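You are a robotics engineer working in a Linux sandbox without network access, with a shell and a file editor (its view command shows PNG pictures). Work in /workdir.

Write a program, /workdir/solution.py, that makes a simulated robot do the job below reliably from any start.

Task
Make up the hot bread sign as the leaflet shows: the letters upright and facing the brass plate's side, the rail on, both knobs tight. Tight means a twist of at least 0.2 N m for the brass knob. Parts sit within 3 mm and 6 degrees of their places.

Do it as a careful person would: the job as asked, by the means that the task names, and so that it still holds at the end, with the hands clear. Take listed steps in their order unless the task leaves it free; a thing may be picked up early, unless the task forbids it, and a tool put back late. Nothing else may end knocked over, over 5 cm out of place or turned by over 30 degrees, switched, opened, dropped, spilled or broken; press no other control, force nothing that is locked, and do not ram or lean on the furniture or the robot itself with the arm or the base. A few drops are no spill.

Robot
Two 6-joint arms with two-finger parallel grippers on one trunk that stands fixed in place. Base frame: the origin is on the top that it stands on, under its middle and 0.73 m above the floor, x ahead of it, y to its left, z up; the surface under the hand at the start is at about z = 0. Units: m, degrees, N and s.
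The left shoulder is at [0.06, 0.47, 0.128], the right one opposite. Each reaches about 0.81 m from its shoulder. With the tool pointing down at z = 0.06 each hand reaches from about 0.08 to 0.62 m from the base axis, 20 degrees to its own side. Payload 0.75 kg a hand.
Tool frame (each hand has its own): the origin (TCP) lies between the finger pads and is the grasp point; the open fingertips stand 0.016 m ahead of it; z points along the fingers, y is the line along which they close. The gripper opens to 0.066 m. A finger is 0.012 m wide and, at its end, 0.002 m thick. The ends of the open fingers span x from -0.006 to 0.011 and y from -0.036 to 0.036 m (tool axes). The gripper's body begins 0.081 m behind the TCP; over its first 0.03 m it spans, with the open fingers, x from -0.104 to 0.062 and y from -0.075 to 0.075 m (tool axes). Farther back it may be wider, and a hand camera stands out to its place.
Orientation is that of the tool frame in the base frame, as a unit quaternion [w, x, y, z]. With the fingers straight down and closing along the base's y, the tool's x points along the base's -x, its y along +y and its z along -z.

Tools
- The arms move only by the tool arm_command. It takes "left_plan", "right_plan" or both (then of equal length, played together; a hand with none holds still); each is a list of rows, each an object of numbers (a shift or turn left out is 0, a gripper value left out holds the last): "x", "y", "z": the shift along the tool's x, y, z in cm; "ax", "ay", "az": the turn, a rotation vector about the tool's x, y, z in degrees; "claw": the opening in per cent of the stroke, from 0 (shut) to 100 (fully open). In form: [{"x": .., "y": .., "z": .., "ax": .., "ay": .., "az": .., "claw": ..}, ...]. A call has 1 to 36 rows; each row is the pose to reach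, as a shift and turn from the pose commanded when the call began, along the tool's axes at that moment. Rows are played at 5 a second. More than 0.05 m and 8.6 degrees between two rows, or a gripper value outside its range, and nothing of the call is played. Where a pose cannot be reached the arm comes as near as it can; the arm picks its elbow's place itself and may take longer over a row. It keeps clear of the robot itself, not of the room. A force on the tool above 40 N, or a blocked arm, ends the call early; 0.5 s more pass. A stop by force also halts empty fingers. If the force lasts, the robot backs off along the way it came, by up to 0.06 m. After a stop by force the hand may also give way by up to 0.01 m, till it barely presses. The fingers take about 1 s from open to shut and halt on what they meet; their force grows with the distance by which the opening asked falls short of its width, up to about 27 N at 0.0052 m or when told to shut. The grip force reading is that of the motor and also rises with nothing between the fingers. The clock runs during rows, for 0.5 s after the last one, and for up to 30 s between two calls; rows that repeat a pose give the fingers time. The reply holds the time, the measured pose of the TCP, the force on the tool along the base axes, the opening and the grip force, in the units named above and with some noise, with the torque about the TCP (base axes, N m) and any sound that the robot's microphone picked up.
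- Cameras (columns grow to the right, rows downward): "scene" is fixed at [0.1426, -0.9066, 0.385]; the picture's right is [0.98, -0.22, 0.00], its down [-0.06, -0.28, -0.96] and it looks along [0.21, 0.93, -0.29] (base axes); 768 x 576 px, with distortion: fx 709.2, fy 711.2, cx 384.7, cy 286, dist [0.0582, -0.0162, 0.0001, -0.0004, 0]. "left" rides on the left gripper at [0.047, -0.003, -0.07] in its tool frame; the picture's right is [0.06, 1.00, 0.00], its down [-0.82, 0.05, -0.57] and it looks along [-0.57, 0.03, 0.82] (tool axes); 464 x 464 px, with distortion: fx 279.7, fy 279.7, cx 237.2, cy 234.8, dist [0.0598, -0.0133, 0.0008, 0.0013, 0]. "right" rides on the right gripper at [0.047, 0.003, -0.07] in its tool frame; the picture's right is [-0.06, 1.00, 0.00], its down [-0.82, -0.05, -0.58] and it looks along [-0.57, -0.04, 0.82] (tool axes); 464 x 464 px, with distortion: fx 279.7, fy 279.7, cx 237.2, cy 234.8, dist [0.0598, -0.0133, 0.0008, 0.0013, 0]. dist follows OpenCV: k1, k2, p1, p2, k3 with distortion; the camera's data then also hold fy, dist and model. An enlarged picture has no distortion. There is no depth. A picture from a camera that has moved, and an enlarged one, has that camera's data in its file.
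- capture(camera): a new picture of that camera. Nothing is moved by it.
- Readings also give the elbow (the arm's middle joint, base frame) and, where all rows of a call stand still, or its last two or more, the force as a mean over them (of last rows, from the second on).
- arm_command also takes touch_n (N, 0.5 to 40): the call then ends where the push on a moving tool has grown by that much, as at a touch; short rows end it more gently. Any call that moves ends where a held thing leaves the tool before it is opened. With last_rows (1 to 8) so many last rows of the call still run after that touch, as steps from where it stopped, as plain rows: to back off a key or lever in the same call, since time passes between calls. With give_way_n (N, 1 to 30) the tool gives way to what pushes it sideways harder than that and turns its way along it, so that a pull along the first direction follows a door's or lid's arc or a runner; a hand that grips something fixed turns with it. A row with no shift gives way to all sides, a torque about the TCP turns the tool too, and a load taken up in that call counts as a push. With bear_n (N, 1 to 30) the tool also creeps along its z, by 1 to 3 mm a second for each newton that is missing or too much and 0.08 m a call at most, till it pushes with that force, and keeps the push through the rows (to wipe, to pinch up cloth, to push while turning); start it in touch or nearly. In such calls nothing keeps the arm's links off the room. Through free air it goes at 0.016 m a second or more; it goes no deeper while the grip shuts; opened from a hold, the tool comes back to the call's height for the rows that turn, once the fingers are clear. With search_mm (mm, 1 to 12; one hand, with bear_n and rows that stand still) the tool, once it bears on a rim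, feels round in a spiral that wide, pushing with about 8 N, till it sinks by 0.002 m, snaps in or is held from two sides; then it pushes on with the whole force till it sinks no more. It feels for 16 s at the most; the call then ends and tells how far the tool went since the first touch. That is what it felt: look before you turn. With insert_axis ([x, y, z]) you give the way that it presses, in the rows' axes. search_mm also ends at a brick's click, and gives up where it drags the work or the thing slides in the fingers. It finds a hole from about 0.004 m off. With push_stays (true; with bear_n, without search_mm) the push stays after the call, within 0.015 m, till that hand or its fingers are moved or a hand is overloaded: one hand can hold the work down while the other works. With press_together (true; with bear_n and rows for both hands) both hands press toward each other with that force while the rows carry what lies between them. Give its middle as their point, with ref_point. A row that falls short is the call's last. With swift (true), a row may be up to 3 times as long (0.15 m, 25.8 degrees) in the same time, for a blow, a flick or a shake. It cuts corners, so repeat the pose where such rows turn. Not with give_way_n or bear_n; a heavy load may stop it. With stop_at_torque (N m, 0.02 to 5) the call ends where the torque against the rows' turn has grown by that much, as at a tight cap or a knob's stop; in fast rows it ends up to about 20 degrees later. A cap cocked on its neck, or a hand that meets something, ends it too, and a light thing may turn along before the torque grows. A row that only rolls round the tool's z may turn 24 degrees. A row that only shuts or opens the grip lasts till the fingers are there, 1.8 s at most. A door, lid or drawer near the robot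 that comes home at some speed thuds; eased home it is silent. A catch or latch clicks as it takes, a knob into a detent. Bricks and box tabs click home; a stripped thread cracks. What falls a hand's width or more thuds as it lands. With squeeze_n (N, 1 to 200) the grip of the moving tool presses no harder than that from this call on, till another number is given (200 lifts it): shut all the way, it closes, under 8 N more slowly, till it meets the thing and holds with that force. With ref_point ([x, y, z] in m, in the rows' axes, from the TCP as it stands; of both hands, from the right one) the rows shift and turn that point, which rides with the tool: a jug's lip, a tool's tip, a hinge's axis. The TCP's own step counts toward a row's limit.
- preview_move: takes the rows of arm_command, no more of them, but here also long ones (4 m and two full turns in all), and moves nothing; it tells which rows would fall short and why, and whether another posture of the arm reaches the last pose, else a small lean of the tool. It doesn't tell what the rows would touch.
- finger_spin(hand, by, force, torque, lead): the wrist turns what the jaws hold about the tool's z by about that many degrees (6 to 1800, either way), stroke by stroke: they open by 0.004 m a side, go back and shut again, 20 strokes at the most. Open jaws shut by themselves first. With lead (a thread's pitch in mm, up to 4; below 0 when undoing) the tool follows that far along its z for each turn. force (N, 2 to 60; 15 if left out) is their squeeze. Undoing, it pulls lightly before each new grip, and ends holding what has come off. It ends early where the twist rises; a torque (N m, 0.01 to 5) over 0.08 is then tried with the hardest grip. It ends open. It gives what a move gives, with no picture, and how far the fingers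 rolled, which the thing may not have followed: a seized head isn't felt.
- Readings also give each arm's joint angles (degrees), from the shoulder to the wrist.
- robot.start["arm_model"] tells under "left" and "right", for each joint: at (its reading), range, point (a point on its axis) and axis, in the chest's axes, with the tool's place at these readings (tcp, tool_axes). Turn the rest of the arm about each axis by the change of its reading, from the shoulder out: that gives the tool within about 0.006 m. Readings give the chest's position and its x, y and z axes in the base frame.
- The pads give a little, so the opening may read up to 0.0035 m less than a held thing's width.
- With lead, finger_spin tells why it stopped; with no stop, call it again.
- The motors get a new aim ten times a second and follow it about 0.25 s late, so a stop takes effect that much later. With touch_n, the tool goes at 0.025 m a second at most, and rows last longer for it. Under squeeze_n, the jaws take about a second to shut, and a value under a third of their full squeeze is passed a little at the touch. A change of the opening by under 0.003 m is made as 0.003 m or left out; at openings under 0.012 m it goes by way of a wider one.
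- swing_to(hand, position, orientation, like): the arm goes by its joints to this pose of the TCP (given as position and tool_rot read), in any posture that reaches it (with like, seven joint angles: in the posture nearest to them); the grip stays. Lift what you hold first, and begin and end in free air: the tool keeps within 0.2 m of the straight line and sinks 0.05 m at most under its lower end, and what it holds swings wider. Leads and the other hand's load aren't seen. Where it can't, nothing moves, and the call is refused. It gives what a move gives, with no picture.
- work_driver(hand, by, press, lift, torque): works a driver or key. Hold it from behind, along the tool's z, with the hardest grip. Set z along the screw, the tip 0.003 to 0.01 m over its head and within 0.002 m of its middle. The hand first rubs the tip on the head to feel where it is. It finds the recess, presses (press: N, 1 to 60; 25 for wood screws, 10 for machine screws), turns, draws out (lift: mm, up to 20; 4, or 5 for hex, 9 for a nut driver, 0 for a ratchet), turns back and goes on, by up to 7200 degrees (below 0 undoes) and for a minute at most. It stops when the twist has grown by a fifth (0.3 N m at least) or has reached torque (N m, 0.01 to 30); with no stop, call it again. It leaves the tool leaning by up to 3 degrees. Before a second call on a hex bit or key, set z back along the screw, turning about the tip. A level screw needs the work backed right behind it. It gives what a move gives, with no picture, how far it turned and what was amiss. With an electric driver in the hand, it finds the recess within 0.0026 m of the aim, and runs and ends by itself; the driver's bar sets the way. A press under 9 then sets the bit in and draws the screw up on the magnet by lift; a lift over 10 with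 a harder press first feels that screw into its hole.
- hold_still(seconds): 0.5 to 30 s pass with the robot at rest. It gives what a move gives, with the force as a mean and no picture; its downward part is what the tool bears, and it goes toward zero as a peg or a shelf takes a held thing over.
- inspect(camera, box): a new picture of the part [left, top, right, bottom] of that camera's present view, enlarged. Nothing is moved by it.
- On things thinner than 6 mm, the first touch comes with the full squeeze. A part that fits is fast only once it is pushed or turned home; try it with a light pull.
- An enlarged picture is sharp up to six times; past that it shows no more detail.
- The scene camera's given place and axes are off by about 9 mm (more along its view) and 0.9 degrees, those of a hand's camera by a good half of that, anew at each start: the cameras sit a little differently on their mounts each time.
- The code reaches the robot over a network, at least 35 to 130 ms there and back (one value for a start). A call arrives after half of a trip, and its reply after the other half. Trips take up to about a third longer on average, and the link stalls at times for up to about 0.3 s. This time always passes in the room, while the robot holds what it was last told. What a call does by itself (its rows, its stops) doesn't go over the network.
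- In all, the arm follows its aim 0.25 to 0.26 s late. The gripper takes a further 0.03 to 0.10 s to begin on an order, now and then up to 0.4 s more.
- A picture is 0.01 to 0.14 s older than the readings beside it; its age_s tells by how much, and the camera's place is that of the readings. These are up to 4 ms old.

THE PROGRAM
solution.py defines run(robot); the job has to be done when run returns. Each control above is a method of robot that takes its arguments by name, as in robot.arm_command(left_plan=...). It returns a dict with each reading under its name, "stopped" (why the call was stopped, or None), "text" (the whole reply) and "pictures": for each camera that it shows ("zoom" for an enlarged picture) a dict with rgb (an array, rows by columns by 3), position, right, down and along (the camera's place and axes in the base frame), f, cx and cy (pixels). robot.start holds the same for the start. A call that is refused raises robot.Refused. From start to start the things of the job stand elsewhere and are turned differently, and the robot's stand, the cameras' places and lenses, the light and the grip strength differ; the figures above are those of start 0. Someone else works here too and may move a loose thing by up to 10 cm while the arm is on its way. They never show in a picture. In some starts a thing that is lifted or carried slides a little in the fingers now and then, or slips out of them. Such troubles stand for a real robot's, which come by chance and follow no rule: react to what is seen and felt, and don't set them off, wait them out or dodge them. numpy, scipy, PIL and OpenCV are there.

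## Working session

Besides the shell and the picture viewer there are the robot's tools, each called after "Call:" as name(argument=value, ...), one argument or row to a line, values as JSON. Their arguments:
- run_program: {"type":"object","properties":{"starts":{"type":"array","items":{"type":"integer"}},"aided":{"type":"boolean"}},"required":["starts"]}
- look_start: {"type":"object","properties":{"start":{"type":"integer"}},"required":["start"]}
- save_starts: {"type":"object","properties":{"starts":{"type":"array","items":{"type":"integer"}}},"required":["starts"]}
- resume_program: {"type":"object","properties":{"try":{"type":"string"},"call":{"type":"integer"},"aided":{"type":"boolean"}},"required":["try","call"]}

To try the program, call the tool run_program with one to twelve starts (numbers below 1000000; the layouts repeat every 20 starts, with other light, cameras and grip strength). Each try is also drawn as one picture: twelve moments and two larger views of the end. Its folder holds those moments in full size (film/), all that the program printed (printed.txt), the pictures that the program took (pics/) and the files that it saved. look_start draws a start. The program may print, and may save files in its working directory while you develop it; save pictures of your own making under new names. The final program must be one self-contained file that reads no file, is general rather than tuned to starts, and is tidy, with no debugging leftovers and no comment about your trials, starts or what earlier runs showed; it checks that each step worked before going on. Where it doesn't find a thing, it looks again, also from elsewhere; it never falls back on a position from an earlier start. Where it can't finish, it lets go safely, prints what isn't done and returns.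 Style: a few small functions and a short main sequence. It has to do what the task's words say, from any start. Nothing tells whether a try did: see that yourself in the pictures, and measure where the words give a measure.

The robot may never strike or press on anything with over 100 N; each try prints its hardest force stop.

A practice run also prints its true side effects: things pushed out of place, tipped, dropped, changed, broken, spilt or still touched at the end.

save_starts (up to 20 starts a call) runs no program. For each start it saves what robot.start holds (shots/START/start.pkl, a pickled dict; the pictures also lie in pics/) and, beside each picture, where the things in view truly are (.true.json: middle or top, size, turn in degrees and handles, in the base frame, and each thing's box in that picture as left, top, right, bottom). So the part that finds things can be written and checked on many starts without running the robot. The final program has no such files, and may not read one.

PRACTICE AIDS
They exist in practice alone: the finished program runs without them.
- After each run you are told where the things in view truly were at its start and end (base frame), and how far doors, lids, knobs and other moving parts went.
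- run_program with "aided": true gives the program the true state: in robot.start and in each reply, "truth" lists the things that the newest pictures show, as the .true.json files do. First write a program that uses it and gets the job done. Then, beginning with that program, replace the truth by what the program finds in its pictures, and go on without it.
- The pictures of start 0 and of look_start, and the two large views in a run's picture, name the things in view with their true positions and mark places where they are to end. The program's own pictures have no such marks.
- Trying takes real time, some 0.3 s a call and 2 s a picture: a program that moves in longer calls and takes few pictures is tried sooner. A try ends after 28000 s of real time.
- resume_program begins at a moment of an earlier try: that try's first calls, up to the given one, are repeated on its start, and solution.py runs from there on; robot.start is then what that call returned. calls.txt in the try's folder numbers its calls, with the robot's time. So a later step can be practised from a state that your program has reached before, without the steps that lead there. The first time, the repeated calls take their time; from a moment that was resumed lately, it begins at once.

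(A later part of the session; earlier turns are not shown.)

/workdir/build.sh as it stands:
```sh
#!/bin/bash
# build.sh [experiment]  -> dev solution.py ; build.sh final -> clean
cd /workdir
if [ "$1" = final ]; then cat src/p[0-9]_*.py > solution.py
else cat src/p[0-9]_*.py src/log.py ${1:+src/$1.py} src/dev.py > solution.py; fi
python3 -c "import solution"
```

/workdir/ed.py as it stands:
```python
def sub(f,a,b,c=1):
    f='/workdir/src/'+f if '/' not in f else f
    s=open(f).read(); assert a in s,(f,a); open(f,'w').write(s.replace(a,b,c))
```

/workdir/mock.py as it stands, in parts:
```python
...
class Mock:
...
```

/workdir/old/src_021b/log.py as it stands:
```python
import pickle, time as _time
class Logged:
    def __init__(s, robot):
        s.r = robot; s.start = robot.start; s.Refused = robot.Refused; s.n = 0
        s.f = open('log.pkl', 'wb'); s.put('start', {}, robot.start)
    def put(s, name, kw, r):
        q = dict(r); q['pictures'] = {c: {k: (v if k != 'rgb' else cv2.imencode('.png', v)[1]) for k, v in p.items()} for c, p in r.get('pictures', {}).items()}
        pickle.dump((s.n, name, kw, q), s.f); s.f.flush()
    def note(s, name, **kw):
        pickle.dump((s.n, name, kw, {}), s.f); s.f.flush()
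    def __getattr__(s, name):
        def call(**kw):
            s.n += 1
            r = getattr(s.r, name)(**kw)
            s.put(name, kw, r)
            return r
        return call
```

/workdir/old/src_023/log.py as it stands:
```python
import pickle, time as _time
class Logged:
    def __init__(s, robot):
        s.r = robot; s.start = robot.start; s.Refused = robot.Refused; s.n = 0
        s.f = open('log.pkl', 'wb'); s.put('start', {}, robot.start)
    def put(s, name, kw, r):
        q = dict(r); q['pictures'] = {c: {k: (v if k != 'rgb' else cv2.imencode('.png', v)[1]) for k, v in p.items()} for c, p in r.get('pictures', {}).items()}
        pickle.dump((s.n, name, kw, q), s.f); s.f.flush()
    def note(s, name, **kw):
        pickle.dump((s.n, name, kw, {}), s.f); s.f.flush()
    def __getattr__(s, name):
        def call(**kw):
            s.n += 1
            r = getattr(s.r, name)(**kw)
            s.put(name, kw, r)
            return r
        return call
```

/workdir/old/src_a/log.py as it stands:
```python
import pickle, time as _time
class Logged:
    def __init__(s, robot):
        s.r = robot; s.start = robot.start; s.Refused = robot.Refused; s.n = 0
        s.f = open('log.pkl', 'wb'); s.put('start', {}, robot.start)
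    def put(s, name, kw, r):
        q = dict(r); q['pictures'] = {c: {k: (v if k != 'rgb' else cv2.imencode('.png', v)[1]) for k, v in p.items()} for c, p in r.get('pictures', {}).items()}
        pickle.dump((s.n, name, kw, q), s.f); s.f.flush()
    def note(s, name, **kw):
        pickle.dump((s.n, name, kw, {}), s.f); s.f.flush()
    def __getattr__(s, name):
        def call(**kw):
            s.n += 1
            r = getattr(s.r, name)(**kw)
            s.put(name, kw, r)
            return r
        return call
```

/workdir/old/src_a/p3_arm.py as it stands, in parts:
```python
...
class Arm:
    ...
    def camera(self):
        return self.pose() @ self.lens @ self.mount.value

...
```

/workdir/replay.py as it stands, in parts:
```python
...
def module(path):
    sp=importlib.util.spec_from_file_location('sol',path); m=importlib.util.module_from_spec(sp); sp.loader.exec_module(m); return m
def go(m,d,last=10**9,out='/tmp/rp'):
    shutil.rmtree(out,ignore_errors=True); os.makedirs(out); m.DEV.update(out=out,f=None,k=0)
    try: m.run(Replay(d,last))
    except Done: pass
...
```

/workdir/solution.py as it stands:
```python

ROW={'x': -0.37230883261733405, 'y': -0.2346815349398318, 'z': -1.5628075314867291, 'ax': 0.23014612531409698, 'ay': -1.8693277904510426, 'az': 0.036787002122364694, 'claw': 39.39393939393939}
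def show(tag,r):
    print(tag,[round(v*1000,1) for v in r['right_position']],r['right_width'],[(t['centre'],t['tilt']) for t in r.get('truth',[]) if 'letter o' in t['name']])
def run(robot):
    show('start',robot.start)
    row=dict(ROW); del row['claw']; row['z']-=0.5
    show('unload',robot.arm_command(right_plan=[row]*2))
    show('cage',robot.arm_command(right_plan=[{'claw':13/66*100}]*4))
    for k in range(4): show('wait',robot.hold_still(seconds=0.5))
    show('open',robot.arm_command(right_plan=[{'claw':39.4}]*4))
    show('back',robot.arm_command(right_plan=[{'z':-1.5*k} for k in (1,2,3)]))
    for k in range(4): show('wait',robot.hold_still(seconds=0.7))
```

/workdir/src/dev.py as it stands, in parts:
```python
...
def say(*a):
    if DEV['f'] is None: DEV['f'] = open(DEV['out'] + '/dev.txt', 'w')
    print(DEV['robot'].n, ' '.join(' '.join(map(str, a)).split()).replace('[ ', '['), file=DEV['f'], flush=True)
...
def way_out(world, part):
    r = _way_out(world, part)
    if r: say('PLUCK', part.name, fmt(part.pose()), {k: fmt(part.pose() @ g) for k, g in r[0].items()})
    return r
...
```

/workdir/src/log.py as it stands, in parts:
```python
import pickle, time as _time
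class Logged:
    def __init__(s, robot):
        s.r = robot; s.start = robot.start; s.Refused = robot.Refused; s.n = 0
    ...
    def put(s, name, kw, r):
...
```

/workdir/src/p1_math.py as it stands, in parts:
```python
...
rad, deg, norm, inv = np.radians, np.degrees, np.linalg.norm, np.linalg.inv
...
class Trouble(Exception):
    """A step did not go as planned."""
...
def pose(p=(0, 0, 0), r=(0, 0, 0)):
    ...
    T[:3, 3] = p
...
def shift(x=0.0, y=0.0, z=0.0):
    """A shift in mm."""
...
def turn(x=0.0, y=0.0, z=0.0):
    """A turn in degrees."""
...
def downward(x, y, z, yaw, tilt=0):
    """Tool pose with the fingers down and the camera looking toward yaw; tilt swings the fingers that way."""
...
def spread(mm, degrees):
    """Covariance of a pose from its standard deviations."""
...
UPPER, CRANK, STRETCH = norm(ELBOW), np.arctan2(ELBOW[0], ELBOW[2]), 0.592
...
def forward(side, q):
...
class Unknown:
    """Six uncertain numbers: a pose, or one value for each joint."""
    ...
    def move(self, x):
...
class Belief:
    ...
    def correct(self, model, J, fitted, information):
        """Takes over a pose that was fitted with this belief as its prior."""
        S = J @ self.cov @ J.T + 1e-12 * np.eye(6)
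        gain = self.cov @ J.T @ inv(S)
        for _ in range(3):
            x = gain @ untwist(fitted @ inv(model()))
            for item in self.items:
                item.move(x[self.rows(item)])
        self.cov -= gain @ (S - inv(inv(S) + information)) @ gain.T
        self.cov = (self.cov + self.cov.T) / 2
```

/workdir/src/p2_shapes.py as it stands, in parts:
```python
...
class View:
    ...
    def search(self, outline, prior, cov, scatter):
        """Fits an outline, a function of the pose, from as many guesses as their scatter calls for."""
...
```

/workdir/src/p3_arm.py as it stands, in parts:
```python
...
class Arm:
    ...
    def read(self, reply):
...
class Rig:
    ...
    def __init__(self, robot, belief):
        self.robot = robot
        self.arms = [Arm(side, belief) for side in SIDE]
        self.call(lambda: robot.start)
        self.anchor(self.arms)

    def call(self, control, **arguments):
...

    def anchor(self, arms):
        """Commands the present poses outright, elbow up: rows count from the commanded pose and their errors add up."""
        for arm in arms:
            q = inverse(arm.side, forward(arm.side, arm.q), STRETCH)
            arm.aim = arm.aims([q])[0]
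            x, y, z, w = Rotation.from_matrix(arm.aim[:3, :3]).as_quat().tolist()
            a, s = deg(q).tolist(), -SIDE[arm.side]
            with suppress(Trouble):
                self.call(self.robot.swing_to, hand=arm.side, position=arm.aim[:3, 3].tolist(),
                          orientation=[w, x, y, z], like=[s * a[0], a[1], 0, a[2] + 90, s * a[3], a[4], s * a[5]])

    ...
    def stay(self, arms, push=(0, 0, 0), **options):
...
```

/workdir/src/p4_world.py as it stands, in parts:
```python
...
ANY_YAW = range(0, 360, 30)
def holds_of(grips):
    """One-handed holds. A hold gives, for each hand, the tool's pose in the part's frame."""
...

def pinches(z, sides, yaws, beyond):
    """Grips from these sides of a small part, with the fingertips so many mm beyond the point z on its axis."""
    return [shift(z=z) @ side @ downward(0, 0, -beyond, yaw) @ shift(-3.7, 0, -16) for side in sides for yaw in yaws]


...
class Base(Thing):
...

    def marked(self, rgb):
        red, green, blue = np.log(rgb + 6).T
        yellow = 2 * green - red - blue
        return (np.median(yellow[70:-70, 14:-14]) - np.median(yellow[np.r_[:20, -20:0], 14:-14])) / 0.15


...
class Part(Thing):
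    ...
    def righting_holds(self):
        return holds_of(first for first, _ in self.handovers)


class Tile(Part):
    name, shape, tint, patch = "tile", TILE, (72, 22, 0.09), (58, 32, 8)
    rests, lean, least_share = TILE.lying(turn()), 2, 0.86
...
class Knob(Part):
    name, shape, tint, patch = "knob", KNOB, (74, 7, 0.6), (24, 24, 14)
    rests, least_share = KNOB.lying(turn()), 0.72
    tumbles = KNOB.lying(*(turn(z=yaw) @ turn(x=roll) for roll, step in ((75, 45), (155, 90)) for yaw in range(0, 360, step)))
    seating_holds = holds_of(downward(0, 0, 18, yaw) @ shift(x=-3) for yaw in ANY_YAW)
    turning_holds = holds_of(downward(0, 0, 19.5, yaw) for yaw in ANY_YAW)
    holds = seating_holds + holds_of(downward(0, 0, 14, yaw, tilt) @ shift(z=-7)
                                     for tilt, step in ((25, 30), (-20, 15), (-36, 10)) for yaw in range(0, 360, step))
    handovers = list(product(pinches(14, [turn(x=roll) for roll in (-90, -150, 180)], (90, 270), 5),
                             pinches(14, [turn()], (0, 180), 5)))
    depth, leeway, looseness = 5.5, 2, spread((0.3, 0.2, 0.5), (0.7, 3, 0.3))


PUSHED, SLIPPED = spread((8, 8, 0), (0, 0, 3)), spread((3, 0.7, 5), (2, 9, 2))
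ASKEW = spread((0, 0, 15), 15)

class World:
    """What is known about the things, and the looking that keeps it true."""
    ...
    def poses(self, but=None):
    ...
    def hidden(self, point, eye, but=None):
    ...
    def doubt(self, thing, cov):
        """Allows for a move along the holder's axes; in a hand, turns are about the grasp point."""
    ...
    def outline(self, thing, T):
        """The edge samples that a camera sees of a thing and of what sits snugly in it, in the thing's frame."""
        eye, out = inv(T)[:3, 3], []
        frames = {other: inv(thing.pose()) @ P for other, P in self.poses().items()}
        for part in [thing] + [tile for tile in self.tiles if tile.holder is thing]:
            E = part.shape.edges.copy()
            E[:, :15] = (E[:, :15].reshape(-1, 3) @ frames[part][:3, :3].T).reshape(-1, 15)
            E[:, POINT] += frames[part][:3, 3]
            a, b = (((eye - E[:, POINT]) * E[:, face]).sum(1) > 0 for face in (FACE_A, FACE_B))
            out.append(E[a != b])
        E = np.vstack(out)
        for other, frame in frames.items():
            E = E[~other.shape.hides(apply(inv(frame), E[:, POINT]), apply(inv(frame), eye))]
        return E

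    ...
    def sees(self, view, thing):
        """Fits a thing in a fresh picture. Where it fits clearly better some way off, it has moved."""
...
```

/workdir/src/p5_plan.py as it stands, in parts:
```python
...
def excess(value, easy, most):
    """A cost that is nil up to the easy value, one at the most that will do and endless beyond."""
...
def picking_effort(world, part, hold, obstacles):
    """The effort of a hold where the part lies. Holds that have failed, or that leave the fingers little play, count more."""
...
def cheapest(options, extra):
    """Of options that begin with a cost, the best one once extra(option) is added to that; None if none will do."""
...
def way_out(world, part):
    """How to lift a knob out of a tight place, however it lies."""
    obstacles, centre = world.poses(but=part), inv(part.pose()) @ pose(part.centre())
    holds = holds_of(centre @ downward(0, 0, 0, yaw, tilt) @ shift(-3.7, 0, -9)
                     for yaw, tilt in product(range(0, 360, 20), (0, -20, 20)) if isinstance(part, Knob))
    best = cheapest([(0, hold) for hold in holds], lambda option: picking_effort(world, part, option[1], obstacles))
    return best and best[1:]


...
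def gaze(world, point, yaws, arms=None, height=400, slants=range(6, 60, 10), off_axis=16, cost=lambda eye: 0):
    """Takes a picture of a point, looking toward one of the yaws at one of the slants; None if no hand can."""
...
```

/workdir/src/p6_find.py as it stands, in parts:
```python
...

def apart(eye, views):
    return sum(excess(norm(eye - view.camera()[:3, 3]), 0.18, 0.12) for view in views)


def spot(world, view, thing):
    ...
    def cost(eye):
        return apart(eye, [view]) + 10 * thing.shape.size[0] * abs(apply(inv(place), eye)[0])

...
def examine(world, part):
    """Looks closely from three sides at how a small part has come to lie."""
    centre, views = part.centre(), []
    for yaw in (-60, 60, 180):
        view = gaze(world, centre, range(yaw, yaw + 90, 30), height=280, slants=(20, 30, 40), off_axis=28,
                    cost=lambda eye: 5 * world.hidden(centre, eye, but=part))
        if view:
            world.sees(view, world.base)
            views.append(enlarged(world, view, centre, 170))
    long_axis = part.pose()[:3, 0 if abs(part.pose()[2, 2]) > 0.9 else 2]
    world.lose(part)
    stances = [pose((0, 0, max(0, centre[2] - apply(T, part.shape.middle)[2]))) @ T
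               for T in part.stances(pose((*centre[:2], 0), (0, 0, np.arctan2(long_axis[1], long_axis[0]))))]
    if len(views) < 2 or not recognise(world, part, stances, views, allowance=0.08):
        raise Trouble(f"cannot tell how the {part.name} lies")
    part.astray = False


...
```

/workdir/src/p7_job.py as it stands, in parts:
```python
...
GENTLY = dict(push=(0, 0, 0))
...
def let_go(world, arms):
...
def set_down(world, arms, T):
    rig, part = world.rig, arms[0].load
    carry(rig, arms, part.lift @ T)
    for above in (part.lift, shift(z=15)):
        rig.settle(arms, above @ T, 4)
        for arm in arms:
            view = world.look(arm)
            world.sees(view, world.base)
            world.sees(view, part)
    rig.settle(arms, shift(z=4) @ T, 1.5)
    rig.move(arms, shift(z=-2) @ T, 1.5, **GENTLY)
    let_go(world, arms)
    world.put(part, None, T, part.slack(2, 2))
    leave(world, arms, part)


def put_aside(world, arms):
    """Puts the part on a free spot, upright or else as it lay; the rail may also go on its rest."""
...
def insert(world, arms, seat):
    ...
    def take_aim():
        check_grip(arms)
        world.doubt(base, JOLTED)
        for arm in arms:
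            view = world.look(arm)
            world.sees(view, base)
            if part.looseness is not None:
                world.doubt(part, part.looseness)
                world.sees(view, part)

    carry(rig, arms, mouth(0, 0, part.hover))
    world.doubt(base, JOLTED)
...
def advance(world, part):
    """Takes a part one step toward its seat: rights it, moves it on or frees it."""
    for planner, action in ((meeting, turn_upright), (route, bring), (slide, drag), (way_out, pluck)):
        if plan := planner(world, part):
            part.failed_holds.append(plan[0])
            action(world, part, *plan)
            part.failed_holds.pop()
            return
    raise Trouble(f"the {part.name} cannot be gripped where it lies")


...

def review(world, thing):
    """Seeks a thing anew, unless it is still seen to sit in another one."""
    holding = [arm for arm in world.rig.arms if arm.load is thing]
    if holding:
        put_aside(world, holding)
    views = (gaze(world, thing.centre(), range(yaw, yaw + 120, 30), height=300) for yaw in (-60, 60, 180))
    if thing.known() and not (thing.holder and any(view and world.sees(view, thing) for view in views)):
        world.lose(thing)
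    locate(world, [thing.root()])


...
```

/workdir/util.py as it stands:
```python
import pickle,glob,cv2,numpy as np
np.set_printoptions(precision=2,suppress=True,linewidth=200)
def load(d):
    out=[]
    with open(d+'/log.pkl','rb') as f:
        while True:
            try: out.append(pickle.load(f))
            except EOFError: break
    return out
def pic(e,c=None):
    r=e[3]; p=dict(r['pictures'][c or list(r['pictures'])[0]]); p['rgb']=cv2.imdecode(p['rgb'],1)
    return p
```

```bash
cd /workdir && python - <<'E'
from ed import sub
# start posture
sub('p1_math.py','0.592','0.602')
sub('p3_arm.py','        self.anchor(self.arms)\n','        self.anchor(self.arms, 0.55)\n')
sub('p3_arm.py','def anchor(self, arms):','def anchor(self, arms, stretch=STRETCH):')
sub('p3_arm.py','forward(arm.side, arm.q), STRETCH)','forward(arm.side, arm.q), stretch)')
# release
sub('p7_job.py','''    rig.move(arms, shift(z=-2) @ T, 1.5, **GENTLY)
    let_go(world, arms)
''','''    rig.move(arms, shift(z=-2) @ T, 1.5, **GENTLY)
    for opening in (None, arms[0].width + 0.005):  # Unloaded and fenced in, it cannot topple as it comes free.
        rig.stay(arms, push=(0, 0, 4), opening=opening)
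    let_go(world, arms)
''')
# examine
sub('p6_find.py','''def apart(eye, views):
    return sum(excess(norm(eye - view.camera()[:3, 3]), 0.18, 0.12) for view in views)''','''def apart(eye, views, enough):
    return sum(excess(norm(eye - view.camera()[:3, 3]), enough, 0.12) for view in views)''')
sub('p6_find.py','apart(eye, [view]) +','apart(eye, [view], 0.18) +')
sub('p6_find.py','''    for yaw in (-60, 60, 180):
        view = gaze(world, centre, range(yaw, yaw + 90, 30), height=280, slants=(20, 30, 40), off_axis=28,
                    cost=lambda eye: 5 * world.hidden(centre, eye, but=part))
''','''    for _ in range(3):
        view = gaze(world, centre, ANY_YAW, height=280, slants=(20, 30, 40), off_axis=28,
                    cost=lambda eye: 3 * apart(eye, views, 0.3) + 5 * world.hidden(centre, eye, but=part))
''')
# review
sub('p7_job.py','''def review(world, thing):
    """Seeks a thing anew, unless it is still seen to sit in another one."""''','''def review(world, thing, trusted):
    """Seeks a thing anew, unless its place is trusted and it is still seen there."""''')
sub('p7_job.py','not (thing.holder and any(','not (trusted and any(')
sub('p7_job.py','review(world, thing)\n            return','review(world, thing, isinstance(thing.holder, Thing) or thing is world.base and attempt % 3)\n            return')
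sub('p4_world.py','''        """The edge samples that a camera sees of a thing and of what sits snugly in it, in the thing's frame."""''','''        """The edge samples that a camera sees of a thing, in its frame: with its tiles, from afar with the rail too."""''')
sub('p4_world.py','''        for part in [thing] + [tile for tile in self.tiles if tile.holder is thing]:''','''        for part in [thing] + [p for p in self.tiles + [self.rail] * int(eye[2] > 0.25) if p.holder is thing]:''')
# take aim
sub('p7_job.py','''                world.doubt(part, part.looseness)
                world.sees(view, part)
''','''                world.doubt(part, part.looseness)
                if not world.sees(view, part):
                    raise Trouble(f"the {part.name} has slipped in the fingers")
''')
# plucking
sub('p4_world.py','''def pinches(z, sides, yaws, beyond):
    """Grips from these sides of a small part, with the fingertips so many mm beyond the point z on its axis."""
    return [shift(z=z) @ side @ downward(0, 0, -beyond, yaw) @ shift(-3.7, 0, -16) for side in sides for yaw in yaws]
''','''def pinches(z, sides, yaws, beyond, tilts=(0,)):
    """Grips from these sides of a small part, with the fingertips so many mm beyond the point z on its axis."""
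    return [shift(z=z) @ side @ downward(0, 0, 0, yaw, tilt) @ shift(-3.7, 0, beyond - 16)
            for side, yaw, tilt in product(sides, yaws, tilts)]
''')
sub('p4_world.py','''        return holds_of(first for first, _ in self.handovers)
''','''        return holds_of(first for first, _ in self.handovers)

    def plucking_holds(self):
        return []
''')
sub('p4_world.py','''    def marked(self, rgb):
        return letter_likeness''','''    def plucking_holds(self):
        return holds_of(grip for z in (10, 48) for grip in pinches(z, [turn(x=90), turn(x=-90)], (90, 270), 0, (-30, 30)))

    def marked(self, rgb):
        return letter_likeness''')
sub('p4_world.py','''    depth, leeway, looseness = 5.5, 2, spread((0.3, 0.2, 0.5), (0.7, 3, 0.3))
''','''    depth, leeway, looseness = 5.5, 2, spread((0.3, 0.2, 0.5), (0.7, 3, 0.3))

    def plucking_holds(self):
        return holds_of(pinches(13, [pose(r=self.pose()[:3, :3].T)], range(0, 360, 20), 7, (0, -20, 20, -36, 36)))
''')
sub('p5_plan.py','''    """How to lift a knob out of a tight place, however it lies."""
    obstacles, centre = world.poses(but=part), inv(part.pose()) @ pose(part.centre())
    holds = holds_of(centre @ downward(0, 0, 0, yaw, tilt) @ shift(-3.7, 0, -9)
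                     for yaw, tilt in product(range(0, 360, 20), (0, -20, 20)) if isinstance(part, Knob))
    best = cheapest([(0, hold) for hold in holds], lambda option: picking_effort(world, part, option[1], obstacles))
''','''    """How to lift a small part out of a tight place, however it lies."""
    obstacles = world.poses(but=part)
    best = cheapest([(0, hold) for hold in part.plucking_holds()],
                    lambda option: picking_effort(world, part, option[1], obstacles))
''')
E
./build.sh; cat replay.py mock.py | head -120
```

```text
import sys,os,shutil,importlib.util
from util import *
class Done(BaseException): pass
class Replay:
    replay=True
    class Refused(Exception): pass
    def __init__(s,d,last=10**9):
        s.L=[e for e in load(d) if e[3]]; s.i=0; s.n=0; s.start=s.get(0); s.last=last
    def get(s,i):
        e=s.L[i]; r=dict(e[3]); r['pictures']={c:pic(e,c) for c in r['pictures']}; s.n=e[0]; return r
    def note(s,*a,**k): pass
    def __getattr__(s,name):
        def call(**kw):
            if s.i+1>=len(s.L) or s.n>=s.last: raise Done
            if name in('capture','inspect'):
                s.i+=1
                while s.L[s.i][1]!=name:
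                    s.i+=1
                    if s.i>=len(s.L): raise Done
                if s.L[s.i][2]['camera']!=kw['camera']: print('diverged at',s.n); raise Done
            elif s.L[s.i+1][1]==name: s.i+=1
            else: return s.get(max(i for i in range(s.i+1) if 'left_width' in s.L[i][3]))
            return s.get(s.i)
        return call
def module(path):
    sp=importlib.util.spec_from_file_location('sol',path); m=importlib.util.module_from_spec(sp); sp.loader.exec_module(m); return m
def go(m,d,last=10**9,out='/tmp/rp'):
    shutil.rmtree(out,ignore_errors=True); os.makedirs(out); m.DEV.update(out=out,f=None,k=0)
    try: m.run(Replay(d,last))
    except Done: pass
if __name__=='__main__':
    go(module('/workdir/solution.py'),sys.argv[1],int(sys.argv[2]) if len(sys.argv)>2 else 10**9)
"""kinematic stand-in: perfect arms, blank pictures; vision is replaced by the truth"""
import sys,glob,json,os,pickle,time
from replay import *
def layout(n):
    seen={}
    L=[]
    for f in glob.glob(f'shots/{n}/pics/*.true.json'):
        j=json.load(open(f)); L+=j if isinstance(j,list) else j.get('things',[])
    if not os.path.exists('/tmp/truth.pkl'):
        pickle.dump({d:[t for e in load(d) for t in e[3].get('truth',[])] for d in glob.glob('runs/016_*')},open('/tmp/truth.pkl','wb'))
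    for d,ts in pickle.load(open('/tmp/truth.pkl','rb')).items():
        if int(d.split('start')[1])%20==n: L+=ts
    for t in L: seen[t['name'],round(t['centre'][0],2),round(t['centre'][1],2)]=t
    return lambda name: sorted([t for k,t in seen.items() if k[0]==name],key=lambda t:-t['centre'][1])
class Mock:
    replay=True; tight=lambda s:0
    class Refused(Exception): pass
    def __init__(s,m):
        s.m=m; s.T={k:m.downward(300,400*v,250,0) for k,v in m.SIDE.items()}; s.w=dict(left=.066,right=.066); s.n=0; s.t=0; s.start=s.reply(); s.hook=lambda side:None; s.shut=lambda side:0; s.rolled=0
    def reply(s):
        r=dict(stopped=None,t=s.t)
        for k,T in s.T.items():
            x,y,z,w=s.m.Rotation.from_matrix(T[:3,:3]).as_quat()
            r.update({k+'_position':T[:3,3].tolist(),k+'_tool_rot':[w,x,y,z],k+'_width':s.w[k],k+'_force':[0,0,0],k+'_wrist_torque':[0,0,.35*s.tight()]})
        return r
    def preview_move(s,**k):
        m=s.m; [(a,rows)]=k.items(); a=a[:-5]; r=rows[-1]; T=s.T[a]@m.pose([r.get(c,0)/100 for c in 'xyz'],m.rad([r.get('a'+c,0) for c in 'xyz']))
        C=m.apply(T,[(0,.035,-.11),(0,-.035,-.11)]); bad=(m.norm((C-m.shoulder(a))[:,:2],axis=1)<.16-.33*(C[:,2]-.11))&(C[:,2]<.22)
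        return dict(text="fall short"*int(bad.any()))
    def swing_to(s,**k): s.n+=1; return s.reply()
    def arm_command(s,**k):
        m=s.m; s.n+=1; T0=dict(s.T); n=max(len(k.get(a+'_plan',[])) for a in s.T); assert 0<n<=36; s.t+=.6+.2*n
        for i in range(n):
            for a in s.T:
                if a+'_plan' in k:
                    r=k[a+'_plan'][i]; json.dumps(r); s.rolled+=list(r)==['az'] and r['az']>0
                    s.T[a]=T0[a]@m.pose([r.get(c,0)/100 for c in 'xyz'],m.rad([r.get('a'+c,0) for c in 'xyz']))
                    if 'claw' in r: s.w[a]=r['claw']*.00066 or s.shut(a)
                    s.hook(a)
        return s.reply()
    def capture(s,camera,name=None):
        s.n+=1; m=s.m; C=s.T[camera]@m.pose((.047,0,-.07),np.array([[0,1,0],[-.82,0,-.572],[-.572,0,.82]]).T)
        return dict(pictures={name or camera:dict(rgb=np.full((464,464,3),128,np.uint8),position=C[:3,3],right=C[:3,0],down=C[:3,1],along=C[:3,2],f=280,cx=232,cy=232)})
    def inspect(s,camera,box): json.dumps(box); return s.capture(camera,'zoom')
def truth(m,n):
    g=layout(n); P=lambda t,z=None:m.pose((*t['centre'][:2],t['foot_top_z'][0] if z is None else z))@m.turn(z=t['yaw'])
    t=g('sign rail')[0]
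    T={'base':[P(g('sign base')[0])],'rail':[P(t,t['centre'][2])@m.turn(x=-t['tilt'])@m.shift(z=-8)],'rail rest':[P(t) for t in g('rail rest')],'leaflet':[P(t)@m.shift(y=-96) for t in g('leaflet')],
      'knob':[P(t) for t in g('brass knob')],'letter rack':[P(g(k)[0])@m.shift(0,30,-6) for k in('letter q tile','letter p tile')]}
    if os.path.exists('found.pkl'):
        for k,v in pickle.load(open('found.pkl','rb')).get(n,{}).items():
            if len(v)>len(T[k]): T[k]=v
    if n==14: T['rail']=[m.shift(11)@T['rail'][0]]
    return T
def simulate(n,change=None):
    m=module('solution.py'); R=Mock(m); T=truth(m,n); W=[]; out=f'/tmp/mock{n}'; shutil.rmtree(out,ignore_errors=True); os.makedirs(out); m.DEV.update(out=out)
    if change: change(m,T)
    m.Arm.lead=lambda s,q:np.zeros(6); init=m.World.__init__
    def winit(s,r): init(s,r); W.append(s)
    m.World.__init__=winit; m.World.sees=lambda *a,**k:True
    def spot(w,view,th):
        if T[th.name]: w.put(th,None,T[th.name].pop(0),m.spread(1,1)); th.oriented=not th.flips
    m.spot=spot; _orient=m.orient
    def orient(w,th):
        P=th.pose(); type(th).marked=lambda s,rgb:2; _orient(w,th); w.put(th,None,P,m.spread(1,1))
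    m.orient=orient; _cu=m.close_up
    def cu(w,th,*a):
        v=_cu(w,th,*a); m.say('closeup',th.name,v and m.fmt(v.arm.pose())); return v
    m.close_up=cu; it=iter('EQATNFUPROEÃ'*9)
    m.read_letter=lambda *a:next(it)
    worst={}
    def hook(side):
        if not W: return
        w=W[0]; arm=w.rig.arms[side=='right']; q=m.inverse(side,R.T[side])
        if (q<m.LIMITS[0]-.12).any() or (q>m.LIMITS[1]+.07).any(): worst['LIMIT']=(m.deg(q).round(),R.n)
        obs={t:P for t,P in w.poses().items() if not isinstance(t.holder,m.Arm)}
        o=m.Thing(); os_='left' if side=='right' else 'right'; o.name='other hand'; o.shape=m.hand_shape(round(R.w[os_],3)); obs[o]=R.T[os_]
        for t,P in obs.items():
            for nm,sh,Q in [('hand',m.hand_shape(round(R.w[side],3)),R.T[side])]+([('load',arm.load.shape,R.T[side]@arm.grip.value)] if arm.load else []):
                c=m.clearance(sh,Q,{t:P})*1000
                if c<(12 if t.name in('leaflet','robot') or t is o and nm=='hand' else -1.5) and c<worst.get(nm+'-'+t.name,(99,))[0] and not(nm=='load' and t.name in('base','letter rack')): worst[nm+'-'+t.name]=(round(c),R.n)
    R.hook=hook; R.tight=lambda:all(k.place.value[2,3]<.088 for k in W[0].knobs if k.holder is W[0].base) if W else 0
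    def shut(side):
        arm=W[0].rig.arms[side=='right']; p=min(W[0].poses(),key=lambda t:m.norm(t.pose()-arm.tip())); return m.span(p,m.inv(arm.grip.value))
    R.shut=shut; t=time.time(); m.run(R); return f"{n} calls {R.n} t {R.t:.0f} cpu {time.time()-t:.0f} {worst}"
if __name__=='__main__':
    import multiprocessing as mp
    cv2.setNumThreads(1)
```

```bash
cd /workdir && export OMP_NUM_THREADS=1 OPENBLAS_NUM_THREADS=1 && cat > t_grip.py <<'E'
import re,sys,glob,time
from mock import *
def P(m,l):
    a,b=re.findall(r'\[([^\]]*)\]',l)[-2:]; return m.pose(np.array(a.split(),float)/1000,m.Rotation.from_euler('xyz',np.array(b.split(),float),True).as_matrix())
def case(d):
    m=module('solution.py'); m.DEV.update(out='/tmp',robot=Mock(m)); L=open(d+'/dev.txt').read().splitlines(); seen=set()
    for i,l in enumerate(L):
        if 'cannot be gripped' in l:
            name=l.split()[3]; last=[x for x in L[:i] if re.search(f'(sees|recognise) {name}',x) and 'False' not in x][-1]; T=P(m,last)
            key=name,tuple((T[:2,3]/.04).round())
            if key in seen: continue
            seen.add(key); w=m.World(m.DEV['robot']); F=[x for x in L if ' FOUND ' in x][-8:]
            for t,x in zip(w.things[1:7],F):
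                if 'None' not in x: w.put(t,None,P(m,x))
            part=w.knobs[0] if name=='knob' else w.tiles[0]; w.put(part,None,T); part.seats=[m.shift(192,0,91)@m.turn(z=y) for y in m.ANY_YAW] if name=='knob' else [m.shift(0,0,16)]
            t=time.time(); r=m.way_out(w,part); out=''
            if r:
                hold=r[0]; part.last_pose=T; [(side,g)]=hold.items(); arm=w.rig.arms[side=='right']; arm.load=part; arm.grip=m.Unknown(m.inv(g)); part.holder,part.place=arm,arm.grip
                got=[]; m.set_down=lambda w,a,T:got.append(T)
                try: m.put_aside(w,[arm]); out=m.fmt(T@g)+' -> '+m.fmt(got[0])
                except m.Trouble as e: out=str(e)
            print(d[-3:],name,m.fmt(T),'|',out,round(time.time()-t))
for d in sorted(glob.glob('runs/029*'))+['runs/030_start123']: case(d)
E
python t_grip.py
```

```text
146 knob [188.6 364.   17.8] [ 92.1   2.5 -38.4] |  0
147 knob [287.5 -45.6   1.3] [  1.1   3.4 -88.7] |  0
147 tile [75.9  5.8  4.7] [  88.     9.8 -148. ] |  0
149 knob [527.  -36.   13.2] [  87.3    9.8 -111.9] | [507.1 -34.1  18.9] [180. -36.  20.] -> [100.1 -82.   12.1] [ 87.3   9.8 -51.9] 4
149 knob [175.3 406.6  13.4] [  88.7  -21.  -108.2] |  0
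149 tile [106.9   9.    2.6] [  89.7   -0.5 -137.8] | [103.6  12.9  18.3] [179.4  30.3 -48.1] -> [  96.1 -118.3    4.1] [  89.7   -0.5 -167.8] 3
151 tile [ 71.3 -48.9   6.7] [ 93.7   7.1 148.2] | [98.3 -2.5 18.9] [171.5  33.4  53.5] -> [133.9  61.1   9.3] [ 93.7   7.1 178.2] 2
156 tile [118.5 -56.5   0.3] [  88.7   -1.  -166.2] |  0
123 tile [76.5 -0.1  2.1] [87.3  0.3 90.2] | [97.1  0.  15.1] [-179.7  -27.3 -180. ] -> [76.  59.9  4. ] [87.3  0.3 90.2] 2
```

```bash
cd /workdir && export OMP_NUM_THREADS=1 OPENBLAS_NUM_THREADS=1 && cat > t_rb.py <<'E'
from replay import *
m=module('solution.py'); rv=m.review
m.review=lambda w,t,tr: rv(w,t,isinstance(t.holder,m.Thing))
st=m.Rig.stay
m.Rig.stay=lambda s,arms,push=(0,0,0),**k: None if push==(0,0,4) else st(s,arms,push,**k)
d=sys.argv[1]; go(m,'runs/030_start'+d,int(sys.argv[2]),'/tmp/rp'+d)
E
(timeout 550 python t_rb.py 152 692 >/dev/null & timeout 550 python t_rb.py 115 820 > /dev/null; wait); grep "recognise base" /tmp/rp152/dev.txt /tmp/rp115/dev.txt; tail -n2 /tmp/rp152/dev.txt /tmp/rp115/dev.txt; grep "FOUND base" /tmp/rp1*/dev.txt
```

```text
/tmp/rp152/dev.txt:38 recognise base 1 True 0.75/576 [312. -16. 0.] [0. 0. 90.]
/tmp/rp152/dev.txt:43 recognise base 2 True 0.75/576 0.94/497 [290.7 -15.2 0. ] [0. -0. -93.2]
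/tmp/rp152/dev.txt:63 recognise base 1 True 0.99/498 [292. -16. 0.] [0. 0. -90.]
/tmp/rp152/dev.txt:66 recognise base 2 True 0.99/498 0.95/509 [291.1 -11.1 0. ] [0. -0. -91.2]
/tmp/rp115/dev.txt:8 recognise base 1 True 0.98/509 [232. 8. 0.] [0. 0. 90.]
/tmp/rp115/dev.txt:11 recognise base 2 True 0.98/509 0.98/461 [264.2 4.3 -0. ] [-0. -0. -94.9]
/tmp/rp115/dev.txt:566 recognise base 1 True 0.85/886 [272. 4. 0.] [0. 0. -93.]
/tmp/rp115/dev.txt:571 recognise base 2 True 0.85/886 0.83/843 [269.9 2.5 -0.1] [0. -0. -94.]
/tmp/rp115/dev.txt:813 recognise base 1 True 0.76/563 [272. 8. 0.] [0. 0. -93.]
/tmp/rp115/dev.txt:818 recognise base 2 True 0.76/563 0.59/530 [270. 3. -0.] [0. 0. -94.3]
==> /tmp/rp152/dev.txt <==
68 TROUBLE the arm fell short: None
68 END real 8 cpu 8

==> /tmp/rp115/dev.txt <==
818 recognise base 2 True 0.76/563 0.59/530 [270. 3. -0.] [0. 0. -94.3]
820 END real 54 cpu 54
/tmp/rp115/dev.txt:101 FOUND base [270.5 3.5 -0.1] [0. 0. -93.8]
```

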